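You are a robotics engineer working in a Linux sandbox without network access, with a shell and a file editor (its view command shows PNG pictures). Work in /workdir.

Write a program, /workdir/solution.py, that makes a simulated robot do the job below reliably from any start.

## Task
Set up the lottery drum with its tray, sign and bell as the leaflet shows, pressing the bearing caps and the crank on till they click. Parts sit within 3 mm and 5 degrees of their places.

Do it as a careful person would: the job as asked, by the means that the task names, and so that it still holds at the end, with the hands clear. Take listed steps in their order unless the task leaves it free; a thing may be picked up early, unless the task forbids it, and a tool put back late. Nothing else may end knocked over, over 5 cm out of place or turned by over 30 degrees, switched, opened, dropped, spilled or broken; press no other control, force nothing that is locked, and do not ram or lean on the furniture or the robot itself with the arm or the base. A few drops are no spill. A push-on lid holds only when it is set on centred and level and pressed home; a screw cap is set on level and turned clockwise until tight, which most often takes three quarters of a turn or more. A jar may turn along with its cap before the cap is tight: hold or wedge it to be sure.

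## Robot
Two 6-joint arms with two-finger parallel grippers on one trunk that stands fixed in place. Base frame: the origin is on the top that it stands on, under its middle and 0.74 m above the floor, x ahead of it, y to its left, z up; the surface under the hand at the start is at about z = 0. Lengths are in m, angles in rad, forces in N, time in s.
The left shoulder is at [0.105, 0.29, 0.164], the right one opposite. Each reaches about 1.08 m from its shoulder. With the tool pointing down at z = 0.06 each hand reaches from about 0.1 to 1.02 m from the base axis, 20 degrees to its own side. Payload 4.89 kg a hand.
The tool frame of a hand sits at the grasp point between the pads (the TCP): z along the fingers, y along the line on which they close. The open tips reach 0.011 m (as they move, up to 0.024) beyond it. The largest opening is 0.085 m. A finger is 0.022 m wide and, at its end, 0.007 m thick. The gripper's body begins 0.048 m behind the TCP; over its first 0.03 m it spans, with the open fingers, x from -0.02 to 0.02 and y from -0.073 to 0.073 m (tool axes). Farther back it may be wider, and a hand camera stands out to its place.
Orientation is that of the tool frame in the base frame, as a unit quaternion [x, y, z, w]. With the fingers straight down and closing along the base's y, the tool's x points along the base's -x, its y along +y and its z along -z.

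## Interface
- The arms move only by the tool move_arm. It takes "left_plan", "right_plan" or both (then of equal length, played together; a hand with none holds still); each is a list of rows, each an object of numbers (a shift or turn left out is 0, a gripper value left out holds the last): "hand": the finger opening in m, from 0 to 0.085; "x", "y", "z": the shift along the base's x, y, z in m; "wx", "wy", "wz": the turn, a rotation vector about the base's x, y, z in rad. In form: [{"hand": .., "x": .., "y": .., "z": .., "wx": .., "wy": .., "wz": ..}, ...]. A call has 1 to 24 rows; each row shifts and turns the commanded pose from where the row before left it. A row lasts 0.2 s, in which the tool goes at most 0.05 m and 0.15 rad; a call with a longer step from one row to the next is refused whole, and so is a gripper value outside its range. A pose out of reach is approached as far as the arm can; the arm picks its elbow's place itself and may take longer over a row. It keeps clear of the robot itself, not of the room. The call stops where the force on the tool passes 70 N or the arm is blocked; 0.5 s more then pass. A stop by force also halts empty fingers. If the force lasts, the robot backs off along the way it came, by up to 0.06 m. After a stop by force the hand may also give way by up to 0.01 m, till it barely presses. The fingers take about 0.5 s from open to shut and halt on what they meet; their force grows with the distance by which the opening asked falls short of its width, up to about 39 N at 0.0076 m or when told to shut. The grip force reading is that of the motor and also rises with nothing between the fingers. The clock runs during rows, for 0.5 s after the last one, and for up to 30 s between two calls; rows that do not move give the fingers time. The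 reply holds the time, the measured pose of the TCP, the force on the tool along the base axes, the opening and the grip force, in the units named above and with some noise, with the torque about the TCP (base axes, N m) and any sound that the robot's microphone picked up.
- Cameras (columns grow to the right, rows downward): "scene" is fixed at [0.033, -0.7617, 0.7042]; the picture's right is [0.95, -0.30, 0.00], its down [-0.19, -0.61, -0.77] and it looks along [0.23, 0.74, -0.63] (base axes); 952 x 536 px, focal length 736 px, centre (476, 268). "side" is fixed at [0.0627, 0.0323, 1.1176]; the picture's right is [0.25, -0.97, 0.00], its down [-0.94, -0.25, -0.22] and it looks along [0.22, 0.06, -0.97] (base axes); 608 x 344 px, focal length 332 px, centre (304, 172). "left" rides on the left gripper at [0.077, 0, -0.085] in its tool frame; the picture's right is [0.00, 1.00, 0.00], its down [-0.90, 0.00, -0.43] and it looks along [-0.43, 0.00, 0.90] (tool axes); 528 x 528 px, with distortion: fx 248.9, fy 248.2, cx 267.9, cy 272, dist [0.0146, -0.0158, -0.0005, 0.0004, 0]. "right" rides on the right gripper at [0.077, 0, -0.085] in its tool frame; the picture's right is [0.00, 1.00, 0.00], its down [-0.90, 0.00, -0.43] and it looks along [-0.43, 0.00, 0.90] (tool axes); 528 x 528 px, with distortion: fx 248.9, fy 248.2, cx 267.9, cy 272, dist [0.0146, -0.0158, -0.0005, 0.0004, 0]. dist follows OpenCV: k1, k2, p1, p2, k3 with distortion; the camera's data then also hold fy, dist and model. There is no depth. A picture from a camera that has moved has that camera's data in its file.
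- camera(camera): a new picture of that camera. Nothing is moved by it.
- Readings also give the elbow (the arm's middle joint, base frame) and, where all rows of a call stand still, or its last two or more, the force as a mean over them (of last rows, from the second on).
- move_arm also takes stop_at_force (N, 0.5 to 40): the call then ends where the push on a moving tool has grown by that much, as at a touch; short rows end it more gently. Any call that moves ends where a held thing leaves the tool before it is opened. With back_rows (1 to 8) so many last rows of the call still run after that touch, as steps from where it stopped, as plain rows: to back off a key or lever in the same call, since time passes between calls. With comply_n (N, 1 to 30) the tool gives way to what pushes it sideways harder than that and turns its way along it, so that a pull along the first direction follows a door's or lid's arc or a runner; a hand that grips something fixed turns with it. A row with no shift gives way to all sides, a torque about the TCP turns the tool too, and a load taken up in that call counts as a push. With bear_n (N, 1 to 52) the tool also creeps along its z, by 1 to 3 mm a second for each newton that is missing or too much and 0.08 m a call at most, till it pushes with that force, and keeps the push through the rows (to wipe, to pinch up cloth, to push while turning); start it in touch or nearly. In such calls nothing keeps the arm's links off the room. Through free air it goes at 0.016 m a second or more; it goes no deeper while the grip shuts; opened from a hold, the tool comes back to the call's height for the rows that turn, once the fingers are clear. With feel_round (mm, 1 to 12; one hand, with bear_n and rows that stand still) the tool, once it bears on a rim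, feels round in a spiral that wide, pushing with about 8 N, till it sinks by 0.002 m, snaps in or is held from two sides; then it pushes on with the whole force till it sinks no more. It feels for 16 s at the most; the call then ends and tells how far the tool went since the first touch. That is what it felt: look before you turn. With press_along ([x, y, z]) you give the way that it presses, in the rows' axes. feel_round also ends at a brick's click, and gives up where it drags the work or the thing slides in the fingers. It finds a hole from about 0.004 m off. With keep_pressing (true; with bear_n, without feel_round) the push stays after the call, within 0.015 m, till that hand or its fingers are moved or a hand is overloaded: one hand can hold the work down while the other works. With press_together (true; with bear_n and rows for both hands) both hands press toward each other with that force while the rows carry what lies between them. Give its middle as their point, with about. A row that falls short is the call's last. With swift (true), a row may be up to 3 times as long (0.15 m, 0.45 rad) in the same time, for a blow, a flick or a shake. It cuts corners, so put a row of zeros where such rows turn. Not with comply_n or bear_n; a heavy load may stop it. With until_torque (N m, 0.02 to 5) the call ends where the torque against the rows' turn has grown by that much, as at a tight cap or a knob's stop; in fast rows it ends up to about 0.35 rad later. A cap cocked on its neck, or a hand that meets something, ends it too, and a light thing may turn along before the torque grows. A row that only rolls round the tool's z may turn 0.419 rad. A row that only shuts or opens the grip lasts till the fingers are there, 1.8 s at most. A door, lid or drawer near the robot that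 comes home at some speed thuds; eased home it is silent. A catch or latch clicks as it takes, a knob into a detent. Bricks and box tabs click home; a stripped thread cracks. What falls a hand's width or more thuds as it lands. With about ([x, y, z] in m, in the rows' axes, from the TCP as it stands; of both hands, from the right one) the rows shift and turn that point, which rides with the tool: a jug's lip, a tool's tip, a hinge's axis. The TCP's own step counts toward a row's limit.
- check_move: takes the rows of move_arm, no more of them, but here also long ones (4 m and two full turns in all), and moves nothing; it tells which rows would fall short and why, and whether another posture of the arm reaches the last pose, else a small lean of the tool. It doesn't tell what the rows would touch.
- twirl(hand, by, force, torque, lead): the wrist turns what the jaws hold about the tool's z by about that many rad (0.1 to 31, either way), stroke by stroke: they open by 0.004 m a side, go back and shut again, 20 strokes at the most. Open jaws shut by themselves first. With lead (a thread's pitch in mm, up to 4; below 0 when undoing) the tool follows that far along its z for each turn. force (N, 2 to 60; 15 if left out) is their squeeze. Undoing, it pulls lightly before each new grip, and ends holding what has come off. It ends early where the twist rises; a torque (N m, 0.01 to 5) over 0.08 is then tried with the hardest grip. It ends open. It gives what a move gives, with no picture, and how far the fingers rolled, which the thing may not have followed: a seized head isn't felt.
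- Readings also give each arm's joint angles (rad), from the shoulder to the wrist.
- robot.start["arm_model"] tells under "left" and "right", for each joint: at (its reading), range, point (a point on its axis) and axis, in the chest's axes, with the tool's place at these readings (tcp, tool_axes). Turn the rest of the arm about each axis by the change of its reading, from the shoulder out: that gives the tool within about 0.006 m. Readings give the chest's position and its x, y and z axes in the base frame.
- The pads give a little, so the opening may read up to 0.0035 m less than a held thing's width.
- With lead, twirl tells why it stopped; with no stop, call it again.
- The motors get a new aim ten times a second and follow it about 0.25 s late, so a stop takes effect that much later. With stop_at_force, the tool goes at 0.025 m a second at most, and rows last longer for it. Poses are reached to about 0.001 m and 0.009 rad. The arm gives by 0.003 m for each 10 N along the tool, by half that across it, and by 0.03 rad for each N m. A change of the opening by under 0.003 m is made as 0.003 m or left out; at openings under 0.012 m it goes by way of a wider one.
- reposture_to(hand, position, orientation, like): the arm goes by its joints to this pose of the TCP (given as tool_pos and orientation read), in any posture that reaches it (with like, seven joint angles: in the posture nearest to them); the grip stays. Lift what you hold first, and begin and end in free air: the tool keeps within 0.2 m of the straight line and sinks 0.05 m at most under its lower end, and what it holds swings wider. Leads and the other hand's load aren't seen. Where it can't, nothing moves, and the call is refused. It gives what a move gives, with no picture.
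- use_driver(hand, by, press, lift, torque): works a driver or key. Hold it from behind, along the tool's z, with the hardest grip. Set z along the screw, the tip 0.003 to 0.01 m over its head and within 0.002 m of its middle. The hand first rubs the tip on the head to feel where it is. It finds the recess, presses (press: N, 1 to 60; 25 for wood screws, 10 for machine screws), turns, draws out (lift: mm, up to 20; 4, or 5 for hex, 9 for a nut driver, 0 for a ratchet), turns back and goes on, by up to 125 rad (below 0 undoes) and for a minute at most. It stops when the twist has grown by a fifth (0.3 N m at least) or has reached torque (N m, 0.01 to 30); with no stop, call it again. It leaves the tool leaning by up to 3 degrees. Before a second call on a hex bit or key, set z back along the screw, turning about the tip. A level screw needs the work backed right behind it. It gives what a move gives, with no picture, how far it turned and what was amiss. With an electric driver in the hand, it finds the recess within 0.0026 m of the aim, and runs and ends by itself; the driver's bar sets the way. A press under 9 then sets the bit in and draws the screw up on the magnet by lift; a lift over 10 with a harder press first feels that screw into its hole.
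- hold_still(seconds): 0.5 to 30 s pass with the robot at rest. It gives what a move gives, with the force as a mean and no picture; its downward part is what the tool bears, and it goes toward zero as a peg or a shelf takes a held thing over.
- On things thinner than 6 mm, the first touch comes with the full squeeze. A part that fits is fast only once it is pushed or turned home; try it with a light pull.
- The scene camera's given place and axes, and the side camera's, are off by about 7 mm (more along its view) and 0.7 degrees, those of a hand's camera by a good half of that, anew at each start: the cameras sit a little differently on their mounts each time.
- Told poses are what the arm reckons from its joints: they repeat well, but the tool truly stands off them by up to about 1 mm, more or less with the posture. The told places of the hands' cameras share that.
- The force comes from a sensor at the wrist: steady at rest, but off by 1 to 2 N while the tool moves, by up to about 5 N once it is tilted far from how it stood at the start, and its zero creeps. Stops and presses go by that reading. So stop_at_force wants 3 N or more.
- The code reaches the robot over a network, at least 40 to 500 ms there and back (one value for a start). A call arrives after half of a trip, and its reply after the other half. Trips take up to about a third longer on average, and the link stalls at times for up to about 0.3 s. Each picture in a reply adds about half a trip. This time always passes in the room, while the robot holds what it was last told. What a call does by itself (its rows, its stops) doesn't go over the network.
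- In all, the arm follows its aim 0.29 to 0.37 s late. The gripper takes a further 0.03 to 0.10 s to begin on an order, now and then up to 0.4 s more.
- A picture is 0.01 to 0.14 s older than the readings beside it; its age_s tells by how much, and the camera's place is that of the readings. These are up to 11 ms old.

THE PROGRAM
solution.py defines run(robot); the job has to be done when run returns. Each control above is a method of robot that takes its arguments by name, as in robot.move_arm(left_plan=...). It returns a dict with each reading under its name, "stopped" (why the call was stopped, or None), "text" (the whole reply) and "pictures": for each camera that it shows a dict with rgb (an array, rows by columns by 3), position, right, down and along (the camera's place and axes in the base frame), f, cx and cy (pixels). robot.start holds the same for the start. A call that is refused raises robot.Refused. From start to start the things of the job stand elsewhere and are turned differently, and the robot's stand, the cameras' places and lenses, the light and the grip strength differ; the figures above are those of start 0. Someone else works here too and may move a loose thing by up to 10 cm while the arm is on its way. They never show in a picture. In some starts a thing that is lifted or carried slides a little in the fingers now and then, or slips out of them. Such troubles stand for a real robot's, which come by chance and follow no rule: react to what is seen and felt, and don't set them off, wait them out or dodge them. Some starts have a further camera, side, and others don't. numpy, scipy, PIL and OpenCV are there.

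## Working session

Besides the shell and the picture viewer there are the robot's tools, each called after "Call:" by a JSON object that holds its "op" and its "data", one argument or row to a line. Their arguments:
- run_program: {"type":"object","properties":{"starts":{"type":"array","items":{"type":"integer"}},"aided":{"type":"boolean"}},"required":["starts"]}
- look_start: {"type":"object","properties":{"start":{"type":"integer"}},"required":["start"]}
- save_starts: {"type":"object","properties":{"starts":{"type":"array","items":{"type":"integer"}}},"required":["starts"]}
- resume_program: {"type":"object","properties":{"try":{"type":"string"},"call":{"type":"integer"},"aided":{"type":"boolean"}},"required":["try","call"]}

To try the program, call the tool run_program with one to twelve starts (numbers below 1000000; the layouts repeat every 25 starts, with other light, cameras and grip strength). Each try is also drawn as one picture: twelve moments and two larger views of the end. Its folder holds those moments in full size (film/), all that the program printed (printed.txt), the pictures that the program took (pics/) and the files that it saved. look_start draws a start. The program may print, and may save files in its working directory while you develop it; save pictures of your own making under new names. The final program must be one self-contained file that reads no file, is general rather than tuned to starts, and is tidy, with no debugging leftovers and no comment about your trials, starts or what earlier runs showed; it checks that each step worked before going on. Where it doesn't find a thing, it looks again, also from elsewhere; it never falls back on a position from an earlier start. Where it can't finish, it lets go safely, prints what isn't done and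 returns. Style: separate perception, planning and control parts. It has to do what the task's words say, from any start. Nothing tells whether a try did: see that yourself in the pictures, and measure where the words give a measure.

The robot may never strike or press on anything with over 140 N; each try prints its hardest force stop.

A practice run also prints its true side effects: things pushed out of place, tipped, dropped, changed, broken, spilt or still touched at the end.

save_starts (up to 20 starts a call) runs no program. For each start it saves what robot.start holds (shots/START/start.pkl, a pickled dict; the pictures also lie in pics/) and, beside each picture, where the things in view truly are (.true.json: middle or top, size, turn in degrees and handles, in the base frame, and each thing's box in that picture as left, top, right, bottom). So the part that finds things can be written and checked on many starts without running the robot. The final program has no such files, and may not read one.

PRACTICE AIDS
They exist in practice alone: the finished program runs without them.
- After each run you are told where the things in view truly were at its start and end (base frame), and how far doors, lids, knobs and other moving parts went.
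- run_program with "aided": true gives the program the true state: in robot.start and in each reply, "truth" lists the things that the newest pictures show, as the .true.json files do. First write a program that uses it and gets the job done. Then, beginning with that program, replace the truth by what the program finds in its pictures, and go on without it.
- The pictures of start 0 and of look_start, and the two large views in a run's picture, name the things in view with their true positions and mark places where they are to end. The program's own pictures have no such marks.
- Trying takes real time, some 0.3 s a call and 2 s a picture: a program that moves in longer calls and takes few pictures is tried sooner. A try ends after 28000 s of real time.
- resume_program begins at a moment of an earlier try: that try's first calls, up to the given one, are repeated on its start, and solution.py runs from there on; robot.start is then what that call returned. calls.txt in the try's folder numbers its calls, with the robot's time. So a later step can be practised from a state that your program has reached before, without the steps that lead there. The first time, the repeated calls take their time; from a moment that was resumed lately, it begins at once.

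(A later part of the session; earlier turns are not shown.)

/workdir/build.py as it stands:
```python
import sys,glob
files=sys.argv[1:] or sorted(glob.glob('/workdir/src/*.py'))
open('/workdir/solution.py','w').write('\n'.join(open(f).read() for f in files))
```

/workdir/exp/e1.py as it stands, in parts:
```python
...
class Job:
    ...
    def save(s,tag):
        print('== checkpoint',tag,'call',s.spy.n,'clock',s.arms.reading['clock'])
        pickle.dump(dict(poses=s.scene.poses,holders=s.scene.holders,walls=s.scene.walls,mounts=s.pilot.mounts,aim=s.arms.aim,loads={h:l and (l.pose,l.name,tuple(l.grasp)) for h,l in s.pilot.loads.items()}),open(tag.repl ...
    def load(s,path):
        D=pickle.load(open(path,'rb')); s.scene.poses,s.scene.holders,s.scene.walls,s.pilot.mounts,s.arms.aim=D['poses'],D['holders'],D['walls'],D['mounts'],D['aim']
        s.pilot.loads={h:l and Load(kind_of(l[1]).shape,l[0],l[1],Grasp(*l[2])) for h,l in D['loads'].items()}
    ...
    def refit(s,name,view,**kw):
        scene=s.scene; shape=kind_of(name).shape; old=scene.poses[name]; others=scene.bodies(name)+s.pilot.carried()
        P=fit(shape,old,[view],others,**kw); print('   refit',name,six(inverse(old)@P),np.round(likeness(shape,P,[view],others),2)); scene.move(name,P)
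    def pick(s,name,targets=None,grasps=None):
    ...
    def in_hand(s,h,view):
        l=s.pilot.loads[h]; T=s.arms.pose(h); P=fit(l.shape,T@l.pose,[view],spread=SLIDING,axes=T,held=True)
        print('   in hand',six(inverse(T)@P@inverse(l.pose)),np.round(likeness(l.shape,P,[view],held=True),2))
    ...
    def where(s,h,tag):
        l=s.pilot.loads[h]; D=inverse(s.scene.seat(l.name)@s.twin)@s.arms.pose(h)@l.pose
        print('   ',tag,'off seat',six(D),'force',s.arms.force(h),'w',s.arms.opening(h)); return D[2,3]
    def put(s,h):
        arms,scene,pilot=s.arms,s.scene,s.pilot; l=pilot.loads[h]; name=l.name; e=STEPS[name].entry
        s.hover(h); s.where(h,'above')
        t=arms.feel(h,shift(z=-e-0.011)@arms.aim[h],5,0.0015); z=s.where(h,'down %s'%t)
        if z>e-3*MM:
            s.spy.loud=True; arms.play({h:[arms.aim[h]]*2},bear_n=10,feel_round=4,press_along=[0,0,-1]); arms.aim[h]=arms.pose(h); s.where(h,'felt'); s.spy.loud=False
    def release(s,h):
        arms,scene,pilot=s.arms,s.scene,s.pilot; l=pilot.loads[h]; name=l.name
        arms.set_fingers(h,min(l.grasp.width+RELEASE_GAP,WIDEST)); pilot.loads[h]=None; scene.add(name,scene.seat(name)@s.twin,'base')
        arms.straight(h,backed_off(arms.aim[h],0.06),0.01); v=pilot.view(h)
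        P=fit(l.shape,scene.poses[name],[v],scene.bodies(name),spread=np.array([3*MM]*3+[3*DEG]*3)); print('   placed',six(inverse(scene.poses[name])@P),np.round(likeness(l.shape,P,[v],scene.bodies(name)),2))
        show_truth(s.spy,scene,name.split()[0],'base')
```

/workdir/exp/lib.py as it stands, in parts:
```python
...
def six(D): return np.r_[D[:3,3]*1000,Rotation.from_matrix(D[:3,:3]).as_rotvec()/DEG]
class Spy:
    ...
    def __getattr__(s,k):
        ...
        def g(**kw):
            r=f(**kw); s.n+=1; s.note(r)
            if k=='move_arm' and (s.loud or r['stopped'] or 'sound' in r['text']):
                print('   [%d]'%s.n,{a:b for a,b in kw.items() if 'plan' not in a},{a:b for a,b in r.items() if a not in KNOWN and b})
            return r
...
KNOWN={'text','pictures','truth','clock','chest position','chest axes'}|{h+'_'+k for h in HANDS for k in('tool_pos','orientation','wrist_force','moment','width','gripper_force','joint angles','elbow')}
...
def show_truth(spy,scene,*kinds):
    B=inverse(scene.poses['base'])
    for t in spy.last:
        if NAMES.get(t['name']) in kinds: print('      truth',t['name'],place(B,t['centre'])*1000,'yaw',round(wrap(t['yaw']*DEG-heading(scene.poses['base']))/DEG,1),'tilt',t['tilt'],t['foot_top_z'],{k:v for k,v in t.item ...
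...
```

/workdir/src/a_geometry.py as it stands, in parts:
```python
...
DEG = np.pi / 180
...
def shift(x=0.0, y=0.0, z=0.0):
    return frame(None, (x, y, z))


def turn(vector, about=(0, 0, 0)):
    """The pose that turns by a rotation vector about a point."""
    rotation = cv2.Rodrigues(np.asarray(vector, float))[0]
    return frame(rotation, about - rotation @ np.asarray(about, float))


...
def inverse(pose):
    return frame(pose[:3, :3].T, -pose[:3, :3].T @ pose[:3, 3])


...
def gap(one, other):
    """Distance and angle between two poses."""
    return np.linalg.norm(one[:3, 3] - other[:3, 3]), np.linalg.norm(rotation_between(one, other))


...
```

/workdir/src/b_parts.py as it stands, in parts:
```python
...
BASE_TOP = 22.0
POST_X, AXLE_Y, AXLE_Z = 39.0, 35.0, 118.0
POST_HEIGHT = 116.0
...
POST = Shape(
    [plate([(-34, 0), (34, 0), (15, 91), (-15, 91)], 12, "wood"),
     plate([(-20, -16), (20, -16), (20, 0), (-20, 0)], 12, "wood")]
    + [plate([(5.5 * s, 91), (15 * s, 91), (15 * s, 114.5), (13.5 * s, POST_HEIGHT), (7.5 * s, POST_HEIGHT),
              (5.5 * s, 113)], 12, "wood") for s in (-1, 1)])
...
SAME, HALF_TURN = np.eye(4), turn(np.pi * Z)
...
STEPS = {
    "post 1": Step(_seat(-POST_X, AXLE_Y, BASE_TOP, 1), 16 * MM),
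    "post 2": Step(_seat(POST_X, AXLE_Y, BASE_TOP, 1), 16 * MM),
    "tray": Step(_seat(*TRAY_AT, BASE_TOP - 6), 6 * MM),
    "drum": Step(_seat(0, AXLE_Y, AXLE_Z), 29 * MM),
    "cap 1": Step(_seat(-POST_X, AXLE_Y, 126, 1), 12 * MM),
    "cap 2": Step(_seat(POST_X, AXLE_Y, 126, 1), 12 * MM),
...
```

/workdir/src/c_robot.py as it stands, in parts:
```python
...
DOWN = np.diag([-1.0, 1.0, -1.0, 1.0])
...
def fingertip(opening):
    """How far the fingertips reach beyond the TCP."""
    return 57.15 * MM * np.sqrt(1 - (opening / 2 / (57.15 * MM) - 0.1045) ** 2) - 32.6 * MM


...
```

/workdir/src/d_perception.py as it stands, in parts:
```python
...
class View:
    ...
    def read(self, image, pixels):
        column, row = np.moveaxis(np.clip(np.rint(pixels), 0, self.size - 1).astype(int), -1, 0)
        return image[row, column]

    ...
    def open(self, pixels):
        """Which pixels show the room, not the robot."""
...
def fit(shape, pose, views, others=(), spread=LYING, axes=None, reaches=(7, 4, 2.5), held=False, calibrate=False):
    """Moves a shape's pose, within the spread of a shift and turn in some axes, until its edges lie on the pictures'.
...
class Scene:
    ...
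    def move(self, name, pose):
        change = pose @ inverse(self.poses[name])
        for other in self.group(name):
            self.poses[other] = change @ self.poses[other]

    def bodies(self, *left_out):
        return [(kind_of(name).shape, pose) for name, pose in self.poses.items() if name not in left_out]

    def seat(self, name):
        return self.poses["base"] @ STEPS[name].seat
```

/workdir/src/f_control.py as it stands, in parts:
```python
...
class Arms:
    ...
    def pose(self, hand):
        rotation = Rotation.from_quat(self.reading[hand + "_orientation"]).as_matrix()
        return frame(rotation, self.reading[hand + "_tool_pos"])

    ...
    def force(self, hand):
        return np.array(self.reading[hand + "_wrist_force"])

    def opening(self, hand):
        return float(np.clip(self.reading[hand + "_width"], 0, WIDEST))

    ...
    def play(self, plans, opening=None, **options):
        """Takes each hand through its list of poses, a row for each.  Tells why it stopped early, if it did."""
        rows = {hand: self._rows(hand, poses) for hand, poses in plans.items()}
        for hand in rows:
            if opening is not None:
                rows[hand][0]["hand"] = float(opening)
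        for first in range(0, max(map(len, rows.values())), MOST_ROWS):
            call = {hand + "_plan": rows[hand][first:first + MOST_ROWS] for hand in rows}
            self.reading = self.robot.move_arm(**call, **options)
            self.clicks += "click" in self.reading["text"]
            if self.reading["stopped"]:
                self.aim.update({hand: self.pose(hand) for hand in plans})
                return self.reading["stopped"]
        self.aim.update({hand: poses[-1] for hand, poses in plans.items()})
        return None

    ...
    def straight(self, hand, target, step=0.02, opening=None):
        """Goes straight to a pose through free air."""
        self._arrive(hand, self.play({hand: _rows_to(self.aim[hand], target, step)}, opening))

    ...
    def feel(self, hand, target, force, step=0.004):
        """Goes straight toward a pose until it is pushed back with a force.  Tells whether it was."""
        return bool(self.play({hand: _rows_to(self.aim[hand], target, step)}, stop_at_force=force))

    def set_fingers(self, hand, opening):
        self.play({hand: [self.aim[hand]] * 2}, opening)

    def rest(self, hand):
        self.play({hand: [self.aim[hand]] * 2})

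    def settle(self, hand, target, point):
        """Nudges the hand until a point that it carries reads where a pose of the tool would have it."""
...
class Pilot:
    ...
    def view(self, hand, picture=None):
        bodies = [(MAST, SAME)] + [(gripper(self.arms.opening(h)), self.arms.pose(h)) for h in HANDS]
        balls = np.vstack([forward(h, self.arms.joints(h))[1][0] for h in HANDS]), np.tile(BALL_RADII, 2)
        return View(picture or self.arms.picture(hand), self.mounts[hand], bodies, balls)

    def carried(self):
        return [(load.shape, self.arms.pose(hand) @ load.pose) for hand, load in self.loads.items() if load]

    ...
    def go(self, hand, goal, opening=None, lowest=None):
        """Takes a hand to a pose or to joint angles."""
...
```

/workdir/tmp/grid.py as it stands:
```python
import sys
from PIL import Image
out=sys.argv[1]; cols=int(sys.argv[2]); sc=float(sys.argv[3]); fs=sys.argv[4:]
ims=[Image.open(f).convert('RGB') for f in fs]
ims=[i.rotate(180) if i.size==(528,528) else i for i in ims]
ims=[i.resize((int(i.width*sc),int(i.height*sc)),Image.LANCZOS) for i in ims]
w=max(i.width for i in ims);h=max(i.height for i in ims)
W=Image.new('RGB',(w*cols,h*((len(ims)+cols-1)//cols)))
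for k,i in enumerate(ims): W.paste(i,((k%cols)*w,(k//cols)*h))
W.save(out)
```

```bash
cd /workdir; cut -c1-260 runs/008_start0/printed.txt | head -42; ls runs/008_start0/pics | tr '\n' ' '
```

```text
right mount [ 1.23 -0.95 -7.87 -0.18  0.28  0.11] base [ 0.09 -0.73 -0.1   0.04  0.05 -0.19]
left mount [-0.1  -2.36 -1.25  0.2  -0.01 -0.04] base [-0.29  0.27 -0.    0.01  0.01  0.29]
== checkpoint cal call 29 clock 50.6
post 1 left slant 0 0 width 0.012 0.023 cost 0.44
   refit post 1 [-0.08  0.22 -0.24 -0.05 -0.03  0.54] [0.89 1.  ]
   touched False
   width 0.0121 force [-0.3  0.1  0.2]
   lifted force [-0.1  0.2 -0.6]
   refit base [-0.22  0.16  0.34  0.03 -0.   -0.02] [0.67 0.94]
   in hand [ 0.05  0.33 -0.72  0.08 -0.03  0.05] [0.89 1.  ]
    above off seat [ 0.01 -0.41 20.25  0.19  0.04 -0.06] force [-0.4 -0.1  0. ] w 0.0121
   [50] {'stop_at_force': 5} {'stopped': "stopped in row 18 (left hand): the force on the tool changed by as much as was asked; the commanded pose now lies on the row's line, as far along as the tool got", "left joints allow a turn about the tool's z of": [3.6
    down True off seat [-0.   -0.33 -0.75  0.19  0.04  0.05] force [0.2 0.2 1.1] w 0.0121
   placed [ 3.68 -0.27  0.15 -0.15 -2.32  0.01] [0.94 0.99]
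      truth lottery drum base [ 0.41  0.32 15.76] yaw -0.1 tilt 0 [0.0, 0.031] {}
      truth drum post [-278.01   60.14   73.44] yaw 110.9 tilt 0 [0.008, 0.14] {}
      truth drum post [-38.14  35.16  71.68] yaw 89.9 tilt 0 [0.006, 0.138] {}
== checkpoint post 1 call 53 clock 90.0
post 2 left slant 0 0 width 0.012 0.032 cost 0.13
   refit post 2 [-0.37  0.13 -0.32 -0.02 -0.03  0.75] [0.94 1.  ]
   touched False
   width 0.0121 force [ 0.1 -0.4  0.1]
   lifted force [ 0.3  0.3 -0.9]
   refit base [ 0.12 -0.12 -0.37  0.02  0.04  0.03] [0.71 0.83]
   in hand [ 0.21  0.04 -0.5   0.03 -0.12  0.  ] [0.91 1.  ]
    above off seat [-0.2   0.34 21.12 -0.31  0.2   0.03] force [ 0.  -0.2  0.1] w 0.0121
   [74] {'stop_at_force': 5} {'stopped': "stopped in row 18 (left hand): the force on the tool changed by as much as was asked; the commanded pose now lies on the row's line, as far along as the tool got", "left joints allow a turn about the tool's z of": [3.6
    down True off seat [ 0.01 -0.02 -0.28 -0.32  0.08  0.03] force [-0.1  0.1  1.1] w 0.0121
   placed [ 2.73  0.23  1.07 -0.18 -1.54  0.16] [0.94 1.  ]
      truth lottery drum base [ 0.28  0.45 16.13] yaw -0.1 tilt 0 [0.0, 0.031] {}
      truth drum post [38.5  35.49 72.13] yaw 89.9 tilt 0 [0.006, 0.138] {}
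      truth drum post [-38.29  35.32  72.01] yaw 89.9 tilt 0 [0.006, 0.138] {}
== checkpoint post 2 call 77 clock 131.1
tray right slant 0 0 width 0.05 0.07 cost 0.58
   refit tray [ 1.95  0.15 -0.27  0.    0.02  0.2 ] [0.69 1.  ]
   touched False
   width 0.0 force [ 0.2 -0.5  0. ]
   lifted force [ 0.1 -0.1 -0.6]
   refit base [ 0.57 -0.21  0.4   0.02  0.02 -0.3 ] [0.52 0.48]
   in hand [ 2.99  0.   -1.34  0.    0.61  0.  ] [0.08 0.6 ]
    above off seat [ 0.58  0.58 10.42 -0.15 -0.35 -0.28] force [0.  0.2 0.1] w 0.0
    down False off seat [ 0.44  0.77 -6.18 -0.15 -0.35 -0.28] force [ 0.5 -0.4 -0.1] w 0.0
000_left.json 000_left.png 000_right.json 000_right.png 000_scene.json 000_scene.png 000_side.json 000_side.png 002_left.json 002_left.png 003_right.json 003_right.png 009_right.json 009_right.png 013_right.json 013_right.png 018_right.json 018_right.png 027_left.json 027_left.png 031_left.json 031_left.png 036_left.json 036_left.png 040_left.json 040_left.png 055_left.json 055_left.png 066_left.json 066_left.png 070_left.json 070_left.png 085_left.json 085_left.png 096_left.json 096_left.png 102_right.json 102_right.png 117_right.json 117_right.png 127_right.json 127_right.png 131_right.json 131_right.png 144_right.json 144_right.png 153_right.json 153_right.png 161_left.json 161_left.png 174_left.json 174_left.png 
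```

View /workdir/runs/008_start0/film.png

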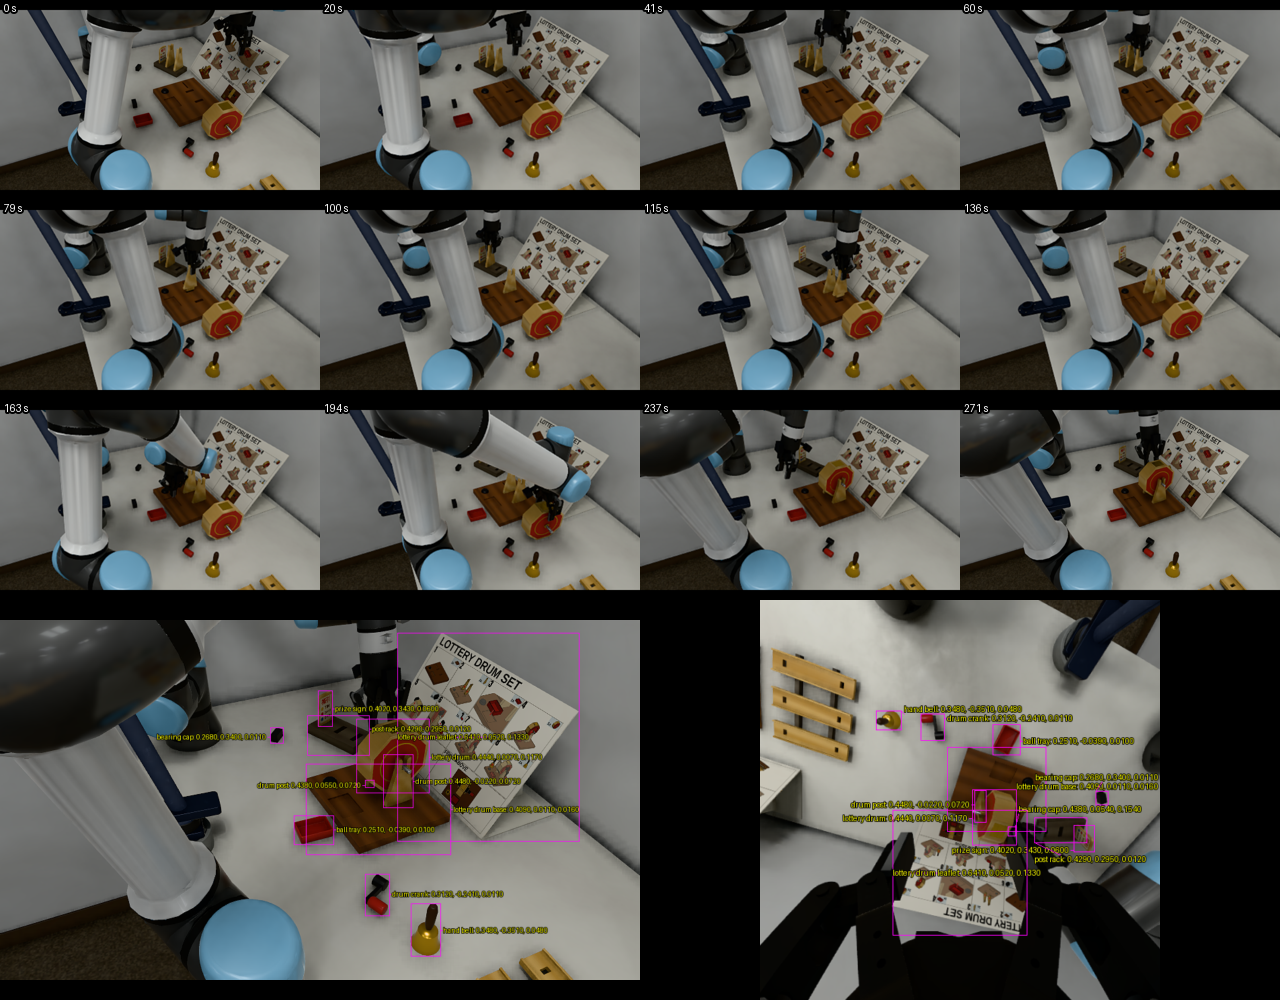

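```bash
cd /workdir; P=runs/008_start0/pics; python tmp/grid.py tmp/a.png 4 0.7 $P/102_right.png $P/117_right.png $P/066_left.png $P/070_left.png $P/144_right.png $P/153_right.png $P/161_left.png $P/174_left.png; sed -n 60,100p runs/008_start0/calls.txt | tr '\n' ';'; tail -3 runs/008_start0/calls.txt
```

```text
60 101.5 s move_arm;61 102.8 s move_arm;62 104.2 s move_arm;63 106.0 s move_arm;64 108.4 s move_arm;65 109.8 s move_arm;66 110.1 s check_move;67 114.7 s move_arm;68 115.0 s camera;69 117.3 s move_arm;70 118.8 s move_arm;71 120.2 s move_arm;72 121.6 s move_arm;73 123.0 s move_arm;74 127.3 s move_arm;75 128.9 s move_arm;76 131.1 s move_arm;77 131.4 s camera;78 132.2 s check_move;79 135.6 s move_arm;80 135.9 s check_move;81 141.5 s move_arm;82 141.7 s camera;83 143.2 s move_arm;84 145.9 s move_arm;85 147.3 s move_arm;86 148.7 s move_arm;87 150.1 s move_arm;88 151.6 s move_arm;89 153.5 s move_arm;90 155.9 s move_arm;91 157.2 s move_arm;92 157.7 s check_move;93 162.7 s move_arm;94 162.9 s camera;95 165.0 s move_arm;96 166.4 s move_arm;97 167.8 s move_arm;98 169.2 s move_arm;99 170.5 s move_arm;100 173.9 s move_arm;147 268.0 s move_arm
148 269.4 s move_arm
149 270.7 s move_arm
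```

View /workdir/tmp/a.png

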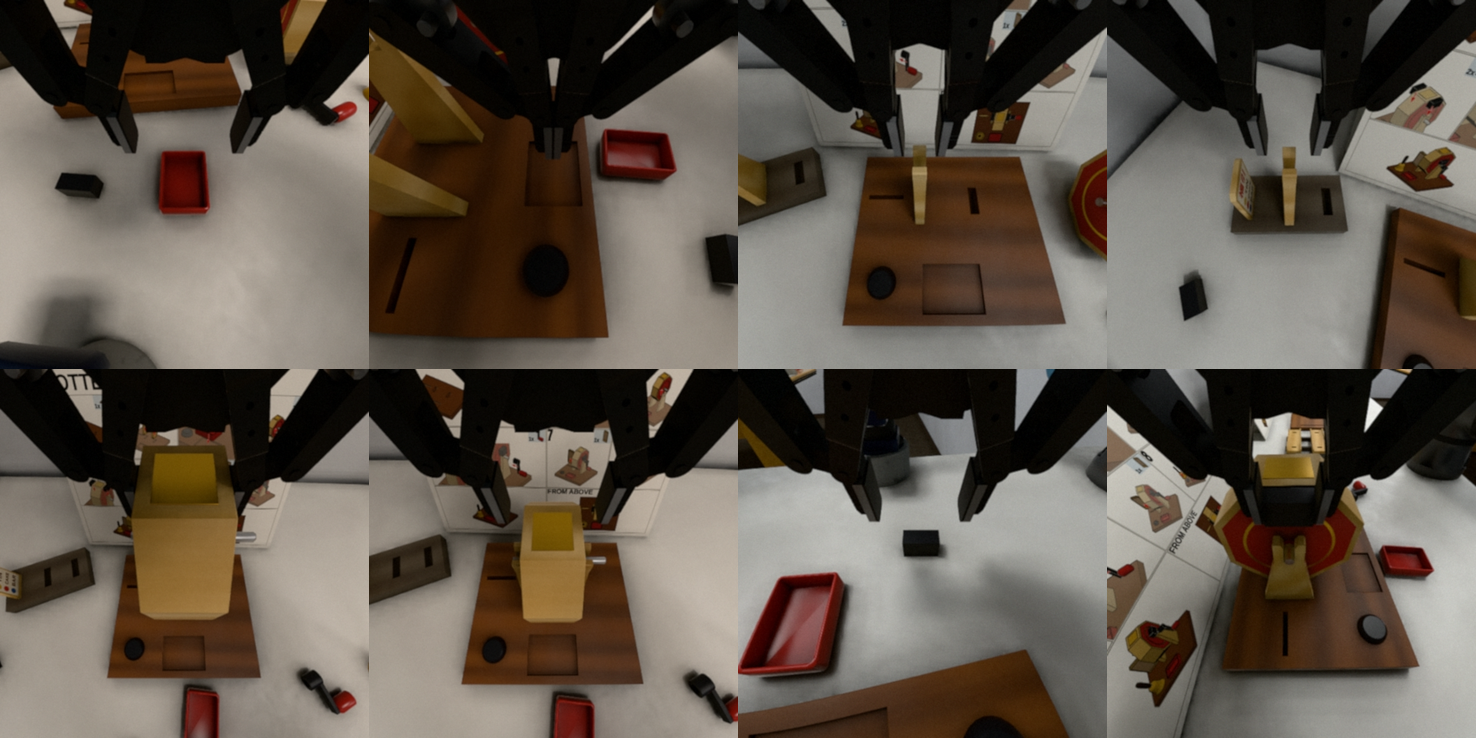

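```bash
cd /workdir; sed -i 's/POST_X, AXLE_Y, AXLE_Z = 39.0, 35.0, 118.0/POST_X, AXLE_Y, AXLE_Z = 39.0, 35.0, 117.0/' src/b_parts.py
python - <<'E'
p='/workdir/exp/lib.py'; s=open(p).read()
s=s.replace("{a:b for a,b in r.items() if a not in KNOWN and b})","brief(r))")
s+='''
def brief(r):
    return ' | '.join((a+': '+str(b))[:230] for a,b in r.items() if a not in KNOWN and b and 'joints allow' not in a and not a.startswith('stopped in')).replace("the force on the tool changed by as much as was asked; the commanded pose now lies on the row's line, as far along as the tool got",'force')
'''
open(p,'w').write(s)
E
cat > exp/r2.py <<'E'
def run(robot):
    j=Job(robot); j.load('/workdir/runs/008_start0/caphover.pkl'); arms=j.arms; h='left'; l=j.pilot.loads[h]
    D=inverse(j.scene.seat('cap 1'))@arms.pose(h)@l.pose; j.twin=SAME if D[0,0]>0 else HALF_TURN
    j.where(h,'above'); j.spy.loud=True
    t=arms.feel(h,shift(z=-0.023)@arms.aim[h],4,0.001); j.where(h,'down %s'%t)
    j.spy.loud=False
    for k in range(16):
        arms.play({h:[shift(z=-0.001)@arms.aim[h]]*3}); j.where(h,'step %d %s'%(k,brief(arms.reading)))
        if arms.clicks or arms.force(h)[2]>48: break
    j.pilot.view(h); show_truth(j.spy,j.scene,'cap','drum')
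    arms.play({h:[shift(z=0.001)@arms.pose(h)]*3}); j.where(h,'eased')
    j.release(h); j.save('cap1')
E
python build.py src/*.py exp/lib.py exp/e1.py exp/r2.py
```

```text
(no output)
```

Call:
{"op": "resume_program", "data": {
  "try": "008_start0",
  "call": 149,
  "aided": true
}}

```text
start 0: the program ran to its end; ended at 305 s after 22 calls; force stops 0; side effects: none; picture: runs/009_start0/film.png
truly, at the start (base frame, m): lottery drum base middle [0.409, 0.011, 0.016], turned -82.0 degrees; drum post middle [0.43, 0.295, 0.074], turned 29.0 degrees; drum post middle [0.456, 0.247, 0.074], turned 29.0 degrees; lottery drum middle [0.452, -0.213, 0.069], turned 92.0 degrees; ball tray middle [0.188, -0.053, 0.01], turned 2.0 degrees; hand bell middle [0.348, -0.351, 0.048], turned -112.0 degrees; prize sign middle [0.403, 0.343, 0.06], turned 29.0 degrees; bearing cap middle [0.179, 0.058, 0.011], turned -93.0 degrees; bearing cap middle [0.268, 0.34, 0.011], turned -128.0 degrees; drum crank middle [0.312, -0.241, 0.011], turned -150.0 degrees; lottery drum leaflet middle [0.641, 0.052, 0.133], turned -84.0 degrees; post rack middle [0.43, 0.295, 0.012], turned -61.0 degrees
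truly, at the end (base frame, m): lottery drum base middle [0.409, 0.011, 0.016], turned -82.0 degrees; drum post middle [0.449, -0.023, 0.072], turned 8.0 degrees; drum post middle [0.438, 0.055, 0.072], turned 8.0 degrees; lottery drum middle [0.445, 0.007, 0.117], turned -172.0 degrees; ball tray middle [0.251, -0.039, 0.01], turned 2.0 degrees; hand bell middle [0.348, -0.351, 0.048], turned -112.0 degrees; prize sign middle [0.402, 0.343, 0.06], turned 29.0 degrees; bearing cap middle [0.438, 0.055, 0.14], turned 9.0 degrees; bearing cap middle [0.268, 0.34, 0.011], turned -128.0 degrees; drum crank middle [0.312, -0.241, 0.011], turned -150.0 degrees; lottery drum leaflet middle [0.641, 0.052, 0.133], turned -84.0 degrees; post rack middle [0.429, 0.295, 0.012], turned -61.0 degrees
24, 0.74, 13.55] | right_mean force: [0.58, 0.13, -0.88] off seat [ 0.06 -0.48 12.56 -0.26 -0.23 -0.14] force [ 0.2  0.7 13.6] w 0.0367
    step 6 left_mean force: [-1.84, 0.92, 16.14] | right_mean force: [0.58, 0.1, -0.89] off seat [ 0.26 -0.62 12.56 -0.25 -0.07 -0.16] force [-1.7  1.  16.3] w 0.0367
    step 7 left_mean force: [-0.54, 1.0, 18.21] | right_mean force: [0.61, 0.06, -0.86] off seat [ 0.26 -0.51 12.56 -0.26 -0.23 -0.14] force [-0.4  0.6 18.3] w 0.0367
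    step 8 left_mean force: [-0.56, 0.97, 20.37] | right_mean force: [0.63, 0.09, -0.9] off seat [ 0.22 -0.45 12.57 -0.34 -0.15 -0.15] force [-0.4  0.9 20.6] w 0.0367
    step 9 left_mean force: [-0.91, 1.02, 22.52] | right_mean force: [0.62, 0.07, -0.92] off seat [ 0.32 -0.36 12.48 -0.36 -0.32 -0.2 ] force [-0.8  1.  22.7] w 0.0367
    step 10 left_mean force: [-1.23, 1.58, 24.98] | right_mean force: [0.64, 0.11, -0.93] off seat [ 0.41 -0.72 12.39 -0.45 -0.39 -0.19] force [-1.4  1.2 25.1] w 0.0367
    step 11 left_mean force: [-2.25, 1.08, 26.89] | right_mean force: [0.65, 0.11, -0.87] off seat [ 0.64 -0.47 12.06 -0.29 -0.4  -0.19] force [-2.3  0.8 26.8] w 0.0367
    step 12 left_mean force: [-2.34, 0.84, 26.99] | right_mean force: [0.63, 0.09, -0.85] off seat [ 0.69 -0.54 11.75 -0.2  -0.33 -0.2 ] force [-2.2  0.8 26.7] w 0.0367
    step 13 left_mean force: [-2.48, 0.74, 27.93] | right_mean force: [0.63, 0.08, -0.89] off seat [ 0.99 -0.82 10.86 -0.28 -0.42 -0.27] force [-2.5  0.8 27.6] w 0.0367
    step 14 left_mean force: [-2.58, 0.66, 28.94] | right_mean force: [0.66, 0.07, -0.91] off seat [ 1.01 -1.07 10.57 -0.35 -0.33 -0.29] force [-2.4  0.8 28.8] w 0.0367
    step 15 left_mean force: [-3.02, 0.66, 31.44] | right_mean force: [0.68, 0.08, -0.95] off seat [ 1.06 -1.46 10.5  -0.51 -0.32 -0.29] force [-2.9  0.7 31.7] w 0.0367
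      truth lottery drum [  9.15  35.29 117.03] yaw -89.1 tilt 90 [0.038, 0.196] {}
      truth bearing cap [-37.23  35.89 148.03] yaw 89.9 tilt 6 [0.136, 0.16] {}
      truth bearing cap [-345.49  -93.14   11.25] yaw -46.1 tilt 0 [0.0, 0.022] {}
    eased off seat [ 0.88 -1.22 11.26 -0.24  0.07 -0.34] force [ 0.3  0.  -0.9] w 0.0367
   placed [ 0.44  1.11  4.35 -0.96  0.79  0.21] [0.26 1.  ]
      truth lottery drum base [ 0.11  0.03 16.1 ] yaw -0.1 tilt 0 [0.0, 0.031] {}
      truth bearing cap [-39.35  35.17 140.03] yaw 90.9 tilt 0 [0.129, 0.151] {}
      truth bearing cap [-345.49  -93.14   11.25] yaw -46.1 tilt 0 [0.0, 0.022] {}
== checkpoint cap1 call 22 clock 304.8
```

```bash
cd /workdir; cut -c1-220 runs/009_start0/printed.txt | sed 's/left_mean.*off seat/ /' | head -12; P=runs/009_start0/pics; ls $P; python - <<'E'
from PIL import Image
import glob
fs=['runs/008_start0/pics/174_left.png']+sorted(f for f in glob.glob('runs/009_start0/pics/*left.png'))[-2:]
W=Image.new('RGB',(1500,700))
for k,f in enumerate(fs):
    im=Image.open(f).convert('RGB').rotate(180).crop((160,100,360,380)).resize((500,700),Image.LANCZOS).point(lambda v:255*(v/255)**0.6); W.paste(im,(500*k,0))
W.save('tmp/a.png')
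E
```

```text
    above off seat [ 0.27 -0.24 16.92  0.05 -0.42 -0.11] force [-0.1 -0.1 -1. ] w 0.0367
   [1] {'stop_at_force': 4} stopped: stopped in row 9 (left hand): force
    down True off seat [ 0.05 -0.32 12.62  0.05 -0.42 -0.11] force [ 0.1  0.2 -0.2] w 0.0367
    step 0   [-0.04 -0.39 12.64 -0.1  -0.25 -0.13] force [0.1 0.  2.3] w 0.0367
    step 1   [ 0.06 -0.4  12.64 -0.1  -0.25 -0.13] force [-0.5  0.3  4.6] w 0.0367
    step 2   [ 0.05 -0.5  12.64 -0.1  -0.25 -0.13] force [-0.6  0.3  7.2] w 0.0367
    step 3   [ 0.1  -0.55 12.55 -0.18 -0.16 -0.15] force [-1.   0.6  9.4] w 0.0367
    step 4   [ 0.19 -0.67 12.55 -0.18 -0.16 -0.15] force [-1.4  0.8 11.6] w 0.0367
    step 5   [ 0.06 -0.48 12.56 -0.26 -0.23 -0.14] force [ 0.2  0.7 13.6] w 0.0367
    step 6   [ 0.26 -0.62 12.56 -0.25 -0.07 -0.16] force [-1.7  1.  16.3] w 0.0367
    step 7   [ 0.26 -0.51 12.56 -0.26 -0.23 -0.14] force [-0.4  0.6 18.3] w 0.0367
    step 8   [ 0.22 -0.45 12.57 -0.34 -0.15 -0.15] force [-0.4  0.9 20.6] w 0.0367
201_left.json
201_left.png
205_left.json
205_left.png
```

View /workdir/tmp/a.png

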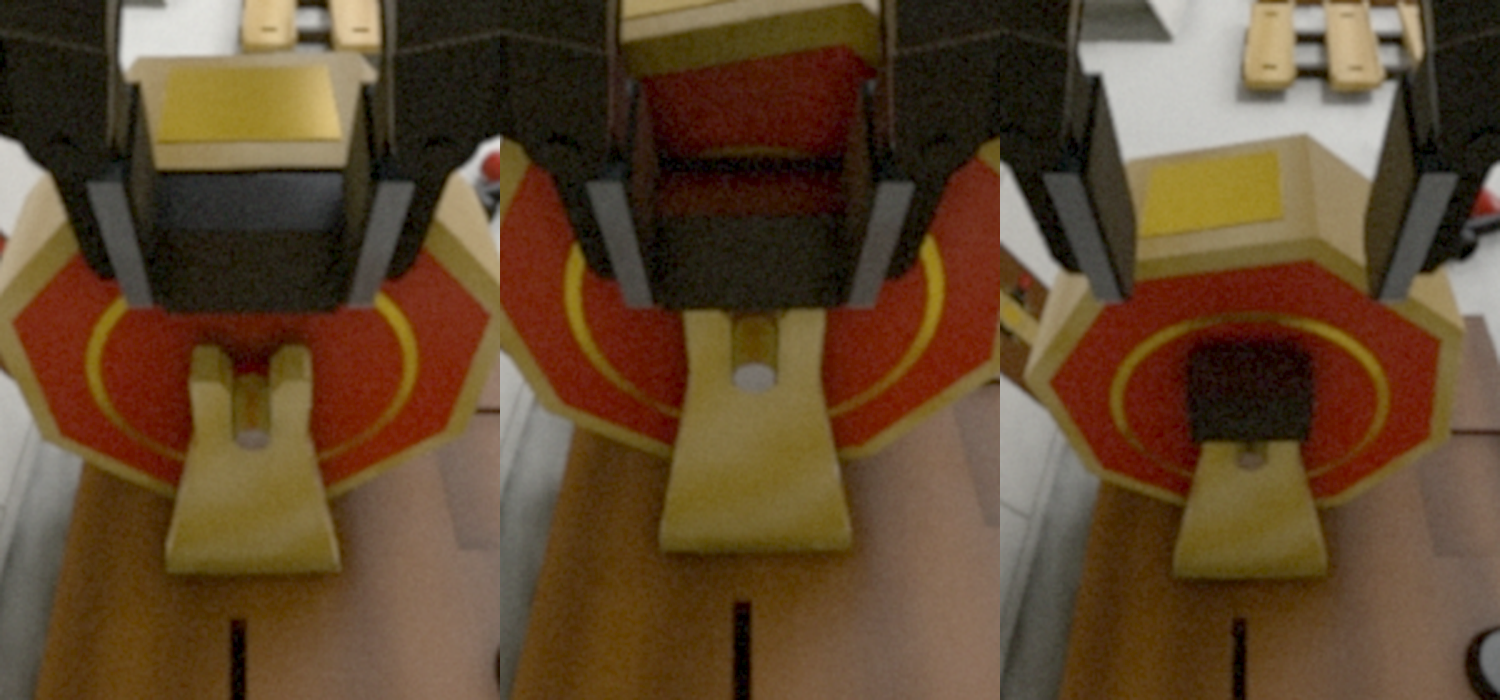

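```bash
cd /workdir; python - <<'E'
p='/workdir/exp/lib.py'; s=open(p).read()
s=s.replace("and 'joints allow' not in a","and 'joints allow' not in a and 'mean force' not in a")
open(p,'w').write(s)
E
cat > exp/r2.py <<'E'
def run(robot):
    j=Job(robot); j.load('/workdir/runs/008_start0/caphover.pkl'); arms=j.arms; h='left'; l=j.pilot.loads[h]; scene=j.scene
    D=inverse(j.scene.seat('cap 1'))@arms.pose(h)@l.pose; j.twin=SAME if D[0,0]>0 else HALF_TURN
    v=j.pilot.view(h); show_truth(j.spy,j.scene,'cap','drum','post')
    for n in('post 1',):
        P=fit(POST,scene.poses[n],[v],scene.bodies(n)+j.pilot.carried(),reaches=(4,2.5)); print('post',six(inverse(scene.poses[n])@P),'twin',j.twin[0,0],(inverse(scene.seat(n))@scene.poses[n])[0,0])
    j.in_hand(h,v)
    j.where(h,'above'); j.spy.loud=True
    t=arms.feel(h,shift(z=-0.023)@arms.aim[h],4,0.001); j.where(h,'down %s'%t)
    arms.play({h:[arms.aim[h]]*2},bear_n=12,feel_round=3,press_along=[0,0,-1]); arms.aim[h]=arms.pose(h); j.where(h,'felt %.1f'%arms.reading['clock'])
    v=j.pilot.view(h); show_truth(j.spy,j.scene,'cap','drum','post')
    for f in(20,30,40,50):
        arms.play({h:[arms.aim[h]]*6},bear_n=f,press_along=[0,0,-1]); arms.aim[h]=arms.pose(h); j.where(h,'pressed %.1f'%arms.reading['clock'])
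        if arms.clicks: break
    j.pilot.view(h); show_truth(j.spy,j.scene,'cap','drum')
    j.spy.loud=False
    j.release(h); j.save('cap1')
E
python build.py src/*.py exp/lib.py exp/e1.py exp/r2.py
```

```text
(no output)
```

Call:
{"op": "resume_program", "data": {
  "try": "008_start0",
  "call": 149,
  "aided": true
}}

```text
start 0: the program crashed; ended at 298 s after 11 calls; force stops 0; side effects: none; picture: runs/010_start0/film.png
truly, at the start (base frame, m): lottery drum base middle [0.409, 0.011, 0.016], turned -82.0 degrees; drum post middle [0.43, 0.295, 0.074], turned 29.0 degrees; drum post middle [0.456, 0.247, 0.074], turned 29.0 degrees; lottery drum middle [0.452, -0.213, 0.069], turned 92.0 degrees; ball tray middle [0.188, -0.053, 0.01], turned 2.0 degrees; hand bell middle [0.348, -0.351, 0.048], turned -112.0 degrees; prize sign middle [0.403, 0.343, 0.06], turned 29.0 degrees; bearing cap middle [0.179, 0.058, 0.011], turned -93.0 degrees; bearing cap middle [0.268, 0.34, 0.011], turned -128.0 degrees; drum crank middle [0.312, -0.241, 0.011], turned -150.0 degrees; lottery drum leaflet middle [0.641, 0.052, 0.133], turned -84.0 degrees; post rack middle [0.43, 0.295, 0.012], turned -61.0 degrees
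truly, at the end (base frame, m): lottery drum base middle [0.409, 0.011, 0.016], turned -82.0 degrees; drum post middle [0.449, -0.023, 0.072], turned 8.0 degrees; drum post middle [0.438, 0.055, 0.072], turned 8.0 degrees; lottery drum middle [0.445, 0.007, 0.117], turned -172.0 degrees; ball tray middle [0.251, -0.039, 0.01], turned 2.0 degrees; hand bell middle [0.348, -0.351, 0.048], turned -112.0 degrees; prize sign middle [0.402, 0.343, 0.06], turned 29.0 degrees; bearing cap middle [0.438, 0.055, 0.139], turned 8.0 degrees; bearing cap middle [0.268, 0.34, 0.011], turned -128.0 degrees; drum crank middle [0.312, -0.241, 0.011], turned -150.0 degrees; lottery drum leaflet middle [0.641, 0.052, 0.133], turned -84.0 degrees; post rack middle [0.429, 0.295, 0.012], turned -61.0 degrees
, -1]} stopped: stopped in row 2 (left hand): it sank and bears again, or is held from two sides; the commanded pose is now the measured one | the left tool went since the first touch: [0.0008, -0.0026, -0.0085]
    felt 284.1 off seat [ 0.56 -2.91  3.98  0.32 -0.03 -0.16] force [-0.6  0.6  1.2] w 0.0367
      truth drum post [40.41 34.79 72.04] yaw 89.9 tilt 1 [0.006, 0.138] {}
      truth drum post [-37.37  34.77  72.03] yaw 89.9 tilt 2 [0.006, 0.138] {}
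      truth lottery drum [ 11.13  35.   117.03] yaw -90.1 tilt 90 [0.038, 0.196] {}
      truth bearing cap [-35.25  35.6  141.03] yaw 89.9 tilt 0 [0.129, 0.152] {}
      truth bearing cap [-345.49  -93.14   11.25] yaw -46.1 tilt 0 [0.0, 0.022] {}
   [5] {'bear_n': 20, 'press_along': [0, 0, -1]} 
    pressed 286.7 off seat [ 0.91 -3.91  3.25 -0.18 -0.18 -0.31] force [-4.2  0.6 19. ] w 0.0367
   [6] {'bear_n': 30, 'press_along': [0, 0, -1]} heard: snap
    pressed 288.8 off seat [ 0.53 -4.18  2.28 -0.41 -0.08 -0.32] force [-7.9  0.4 30. ] w 0.0367
   [7] {'bear_n': 40, 'press_along': [0, 0, -1]} 
    pressed 291.0 off seat [ 0.49 -5.15 -2.87 -0.74 -0.07 -0.4 ] force [-8.2 -0.2 34.7] w 0.0367
   [8] {'bear_n': 50, 'press_along': [0, 0, -1]} 
    pressed 293.2 off seat [  0.69  -4.8  -23.09  -0.6   -0.24  -0.37] force [-8.9  0.2 34.5] w 0.0364
      truth lottery drum [ 12.12  34.86 117.03] yaw -90.1 tilt 90 [0.038, 0.196] {}
      truth bearing cap [-34.26  35.45 139.03] yaw 89.9 tilt 2 [0.128, 0.15] {}
      truth bearing cap [-345.49  -93.14   11.25] yaw -46.1 tilt 0 [0.0, 0.022] {}
Traceback (most recent call last):
  File "solution.py", line 1444, in run
    j.release(h); j.save('cap1')
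    ~~~~~~~~~^^^
  File "solution.py", line 1424, in release
    arms.straight(h,backed_off(arms.aim[h],0.06),0.01); v=pilot.view(h)
    ~~~~~~~~~~~~~^^^^^^^^^^^^^^^^^^^^^^^^^^^^^^^^^^^^^
  File "solution.py", line 1193, in straight
    self._arrive(hand, self.play({hand: _rows_to(self.aim[hand], target, step)}, opening))
    ~~~~~~~~~~~~^^^^^^^^^^^^^^^^^^^^^^^^^^^^^^^^^^^^^^^^^^^^^^^^^^^^^^^^^^^^^^^^^^^^^^^^^^
  File "solution.py", line 1200, in _arrive
    raise Trouble(f"the {hand} hand did not get there ({stopped or 'it fell short'})")
<run_path>.Trouble: the left hand did not get there (it fell short)
```

```bash
cd /workdir; cut -c1-420 runs/010_start0/printed.txt
```

```text
      truth drum post [38.29 34.09 72.04] yaw 89.9 tilt 0 [0.006, 0.138] {}
      truth drum post [-39.35  35.05  72.03] yaw 89.9 tilt 0 [0.006, 0.138] {}
      truth lottery drum [  9.01  34.3  117.04] yaw -90.1 tilt 90 [0.047, 0.187] {}
      truth bearing cap [-38.36  35.05 154.03] yaw 89.9 tilt 0 [0.142, 0.165] {}
      truth bearing cap [-345.49  -93.14   11.25] yaw -46.1 tilt 0 [0.0, 0.022] {}
post [-0.38  0.28 -0.26 -0.01  0.05 -1.08] twin 1.0 0.9999999999998336
   in hand [-0.26  0.   -0.17  0.01 -0.1  -0.02] [0.16 1.  ]
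    above off seat [ 0.27 -0.24 16.92  0.05 -0.42 -0.11] force [-0.1 -0.1 -1. ] w 0.0367
   [2] {'stop_at_force': 4} stopped: stopped in row 9 (left hand): force
    down True off seat [ 0.05 -0.32 12.62  0.05 -0.42 -0.11] force [ 0.6 -0.1 -0.4] w 0.0367
   [3] {'bear_n': 12, 'feel_round': 3, 'press_along': [0, 0, -1]} stopped: stopped in row 2 (left hand): it sank and bears again, or is held from two sides; the commanded pose is now the measured one | the left tool went since the first touch: [0.0008, -0.0026, -0.0085]
    felt 284.1 off seat [ 0.56 -2.91  3.98  0.32 -0.03 -0.16] force [-0.6  0.6  1.2] w 0.0367
      truth drum post [40.41 34.79 72.04] yaw 89.9 tilt 1 [0.006, 0.138] {}
      truth drum post [-37.37  34.77  72.03] yaw 89.9 tilt 2 [0.006, 0.138] {}
      truth lottery drum [ 11.13  35.   117.03] yaw -90.1 tilt 90 [0.038, 0.196] {}
      truth bearing cap [-35.25  35.6  141.03] yaw 89.9 tilt 0 [0.129, 0.152] {}
      truth bearing cap [-345.49  -93.14   11.25] yaw -46.1 tilt 0 [0.0, 0.022] {}
   [5] {'bear_n': 20, 'press_along': [0, 0, -1]} 
    pressed 286.7 off seat [ 0.91 -3.91  3.25 -0.18 -0.18 -0.31] force [-4.2  0.6 19. ] w 0.0367
   [6] {'bear_n': 30, 'press_along': [0, 0, -1]} heard: snap
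    pressed 288.8 off seat [ 0.53 -4.18  2.28 -0.41 -0.08 -0.32] force [-7.9  0.4 30. ] w 0.0367
   [7] {'bear_n': 40, 'press_along': [0, 0, -1]} 
    pressed 291.0 off seat [ 0.49 -5.15 -2.87 -0.74 -0.07 -0.4 ] force [-8.2 -0.2 34.7] w 0.0367
   [8] {'bear_n': 50, 'press_along': [0, 0, -1]} 
    pressed 293.2 off seat [  0.69  -4.8  -23.09  -0.6   -0.24  -0.37] force [-8.9  0.2 34.5] w 0.0364
      truth lottery drum [ 12.12  34.86 117.03] yaw -90.1 tilt 90 [0.038, 0.196] {}
      truth bearing cap [-34.26  35.45 139.03] yaw 89.9 tilt 2 [0.128, 0.15] {}
      truth bearing cap [-345.49  -93.14   11.25] yaw -46.1 tilt 0 [0.0, 0.022] {}
Traceback (most recent call last):
  File "solution.py", line 1444, in run
    j.release(h); j.save('cap1')
    ~~~~~~~~~^^^
  File "solution.py", line 1424, in release
    arms.straight(h,backed_off(arms.aim[h],0.06),0.01); v=pilot.view(h)
    ~~~~~~~~~~~~~^^^^^^^^^^^^^^^^^^^^^^^^^^^^^^^^^^^^^
  File "solution.py", line 1193, in straight
    self._arrive(hand, self.play({hand: _rows_to(self.aim[hand], target, step)}, opening))
    ~~~~~~~~~~~~^^^^^^^^^^^^^^^^^^^^^^^^^^^^^^^^^^^^^^^^^^^^^^^^^^^^^^^^^^^^^^^^^^^^^^^^^^
  File "solution.py", line 1200, in _arrive
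    raise Trouble(f"the {hand} hand did not get there ({stopped or 'it fell short'})")
<run_path>.Trouble: the left hand did not get there (it fell short)
```

```bash
cd /workdir; tail -2 runs/009_start0/calls.txt; sed -i 's/AXLE_Y, 126, 1), 12 \* MM/AXLE_Y, 128, 1), 10 * MM/' src/b_parts.py; sed -i 's/self.clicks += "click" in self.reading\["text"\]/self.clicks += bool(re.search("snap|click", str(self.reading.get("heard"))))/' src/f_control.py
sed -i "s/'sound' in r\['text'\]/r.get('heard')/" exp/lib.py
cat > exp/r2.py <<'E'
def press_cap(j,h,name):
    arms=j.arms; scene=j.scene; out=np.sign(STEPS[name].seat[0,3]); B=scene.poses['base']
    tip=B@shift(out*0.044,0.035,0.151)@turn(out*2*DEG*Y)
    T=min([tip@t@DOWN@shift(z=-fingertip(0)) for t in(SAME,HALF_TURN)],key=lambda T:gap(T,arms.aim[h])[1])
    arms.straight(h,shift(z=0.05)@T); arms.set_fingers(h,0); arms.feel(h,shift(z=0.006)@T,5,0.005); arms.settle(h,shift(z=0.006)@T,np.zeros(3))
    print('touch',arms.feel(h,shift(z=-0.012)@arms.aim[h],4,0.001),six(inverse(T)@arms.pose(h))); n=arms.clicks
    for f in(15,20,25,30,40,50):
        arms.play({h:[arms.aim[h]]*5},bear_n=f); print('press',f,six(inverse(T)@arms.pose(h)),arms.force(h),arms.opening(h),brief(arms.reading),arms.reading['clock'])
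        if arms.clicks>n: break
        arms.aim[h]=arms.pose(h)
    arms.rest(h); print('rest',six(inverse(T)@arms.pose(h)),arms.force(h))
    p=arms.pose(h); arms.play({h:[shift(z=0.01*k)@arms.aim[h] for k in range(1,7)]}); print('up',six(inverse(p)@arms.pose(h)))
    arms.aim[h]=arms.pose(h)
    j.pilot.view(h); show_truth(j.spy,scene,'cap','drum','post')
def run(robot):
    j=Job(robot); j.load('/workdir/runs/009_start0/cap1.pkl'); arms=j.arms; h='left'; scene=j.scene
    scene.move('tray',shift(0.251,-0.039)@turn(2*DEG*Z)); scene.holders['tray']=None
    scene.move('cap 1',scene.seat('cap 1')); scene.move('drum',scene.seat('drum'))
    press_cap(j,h,'cap 1')
    h=j.pick('cap 2'); j.put(h); j.release(h); press_cap(j,h,'cap 2'); j.save('cap2')
    h=j.pick('tray'); j.put(h); j.release(h); j.save('tray')
    h=j.pick('crank',[scene.seat('crank')@turn(a*DEG*X) for a in(90,-90)]); l=j.pilot.loads[h]
    tool=scene.seat('crank')@shift(0.03)@j.twin@inverse(l.pose); j.pilot.go(h,tool); v=j.pilot.view(h); j.refit('base',v,reaches=(4,2.5)); j.in_hand(h,v)
    show_truth(j.spy,scene,'crank','drum'); j.where(h,'crank'); j.save('crank hover')
E
python build.py src/*.py exp/lib.py exp/e1.py exp/r2.py
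```

```text
170 304.8 s move_arm
171 305.2 s camera
```

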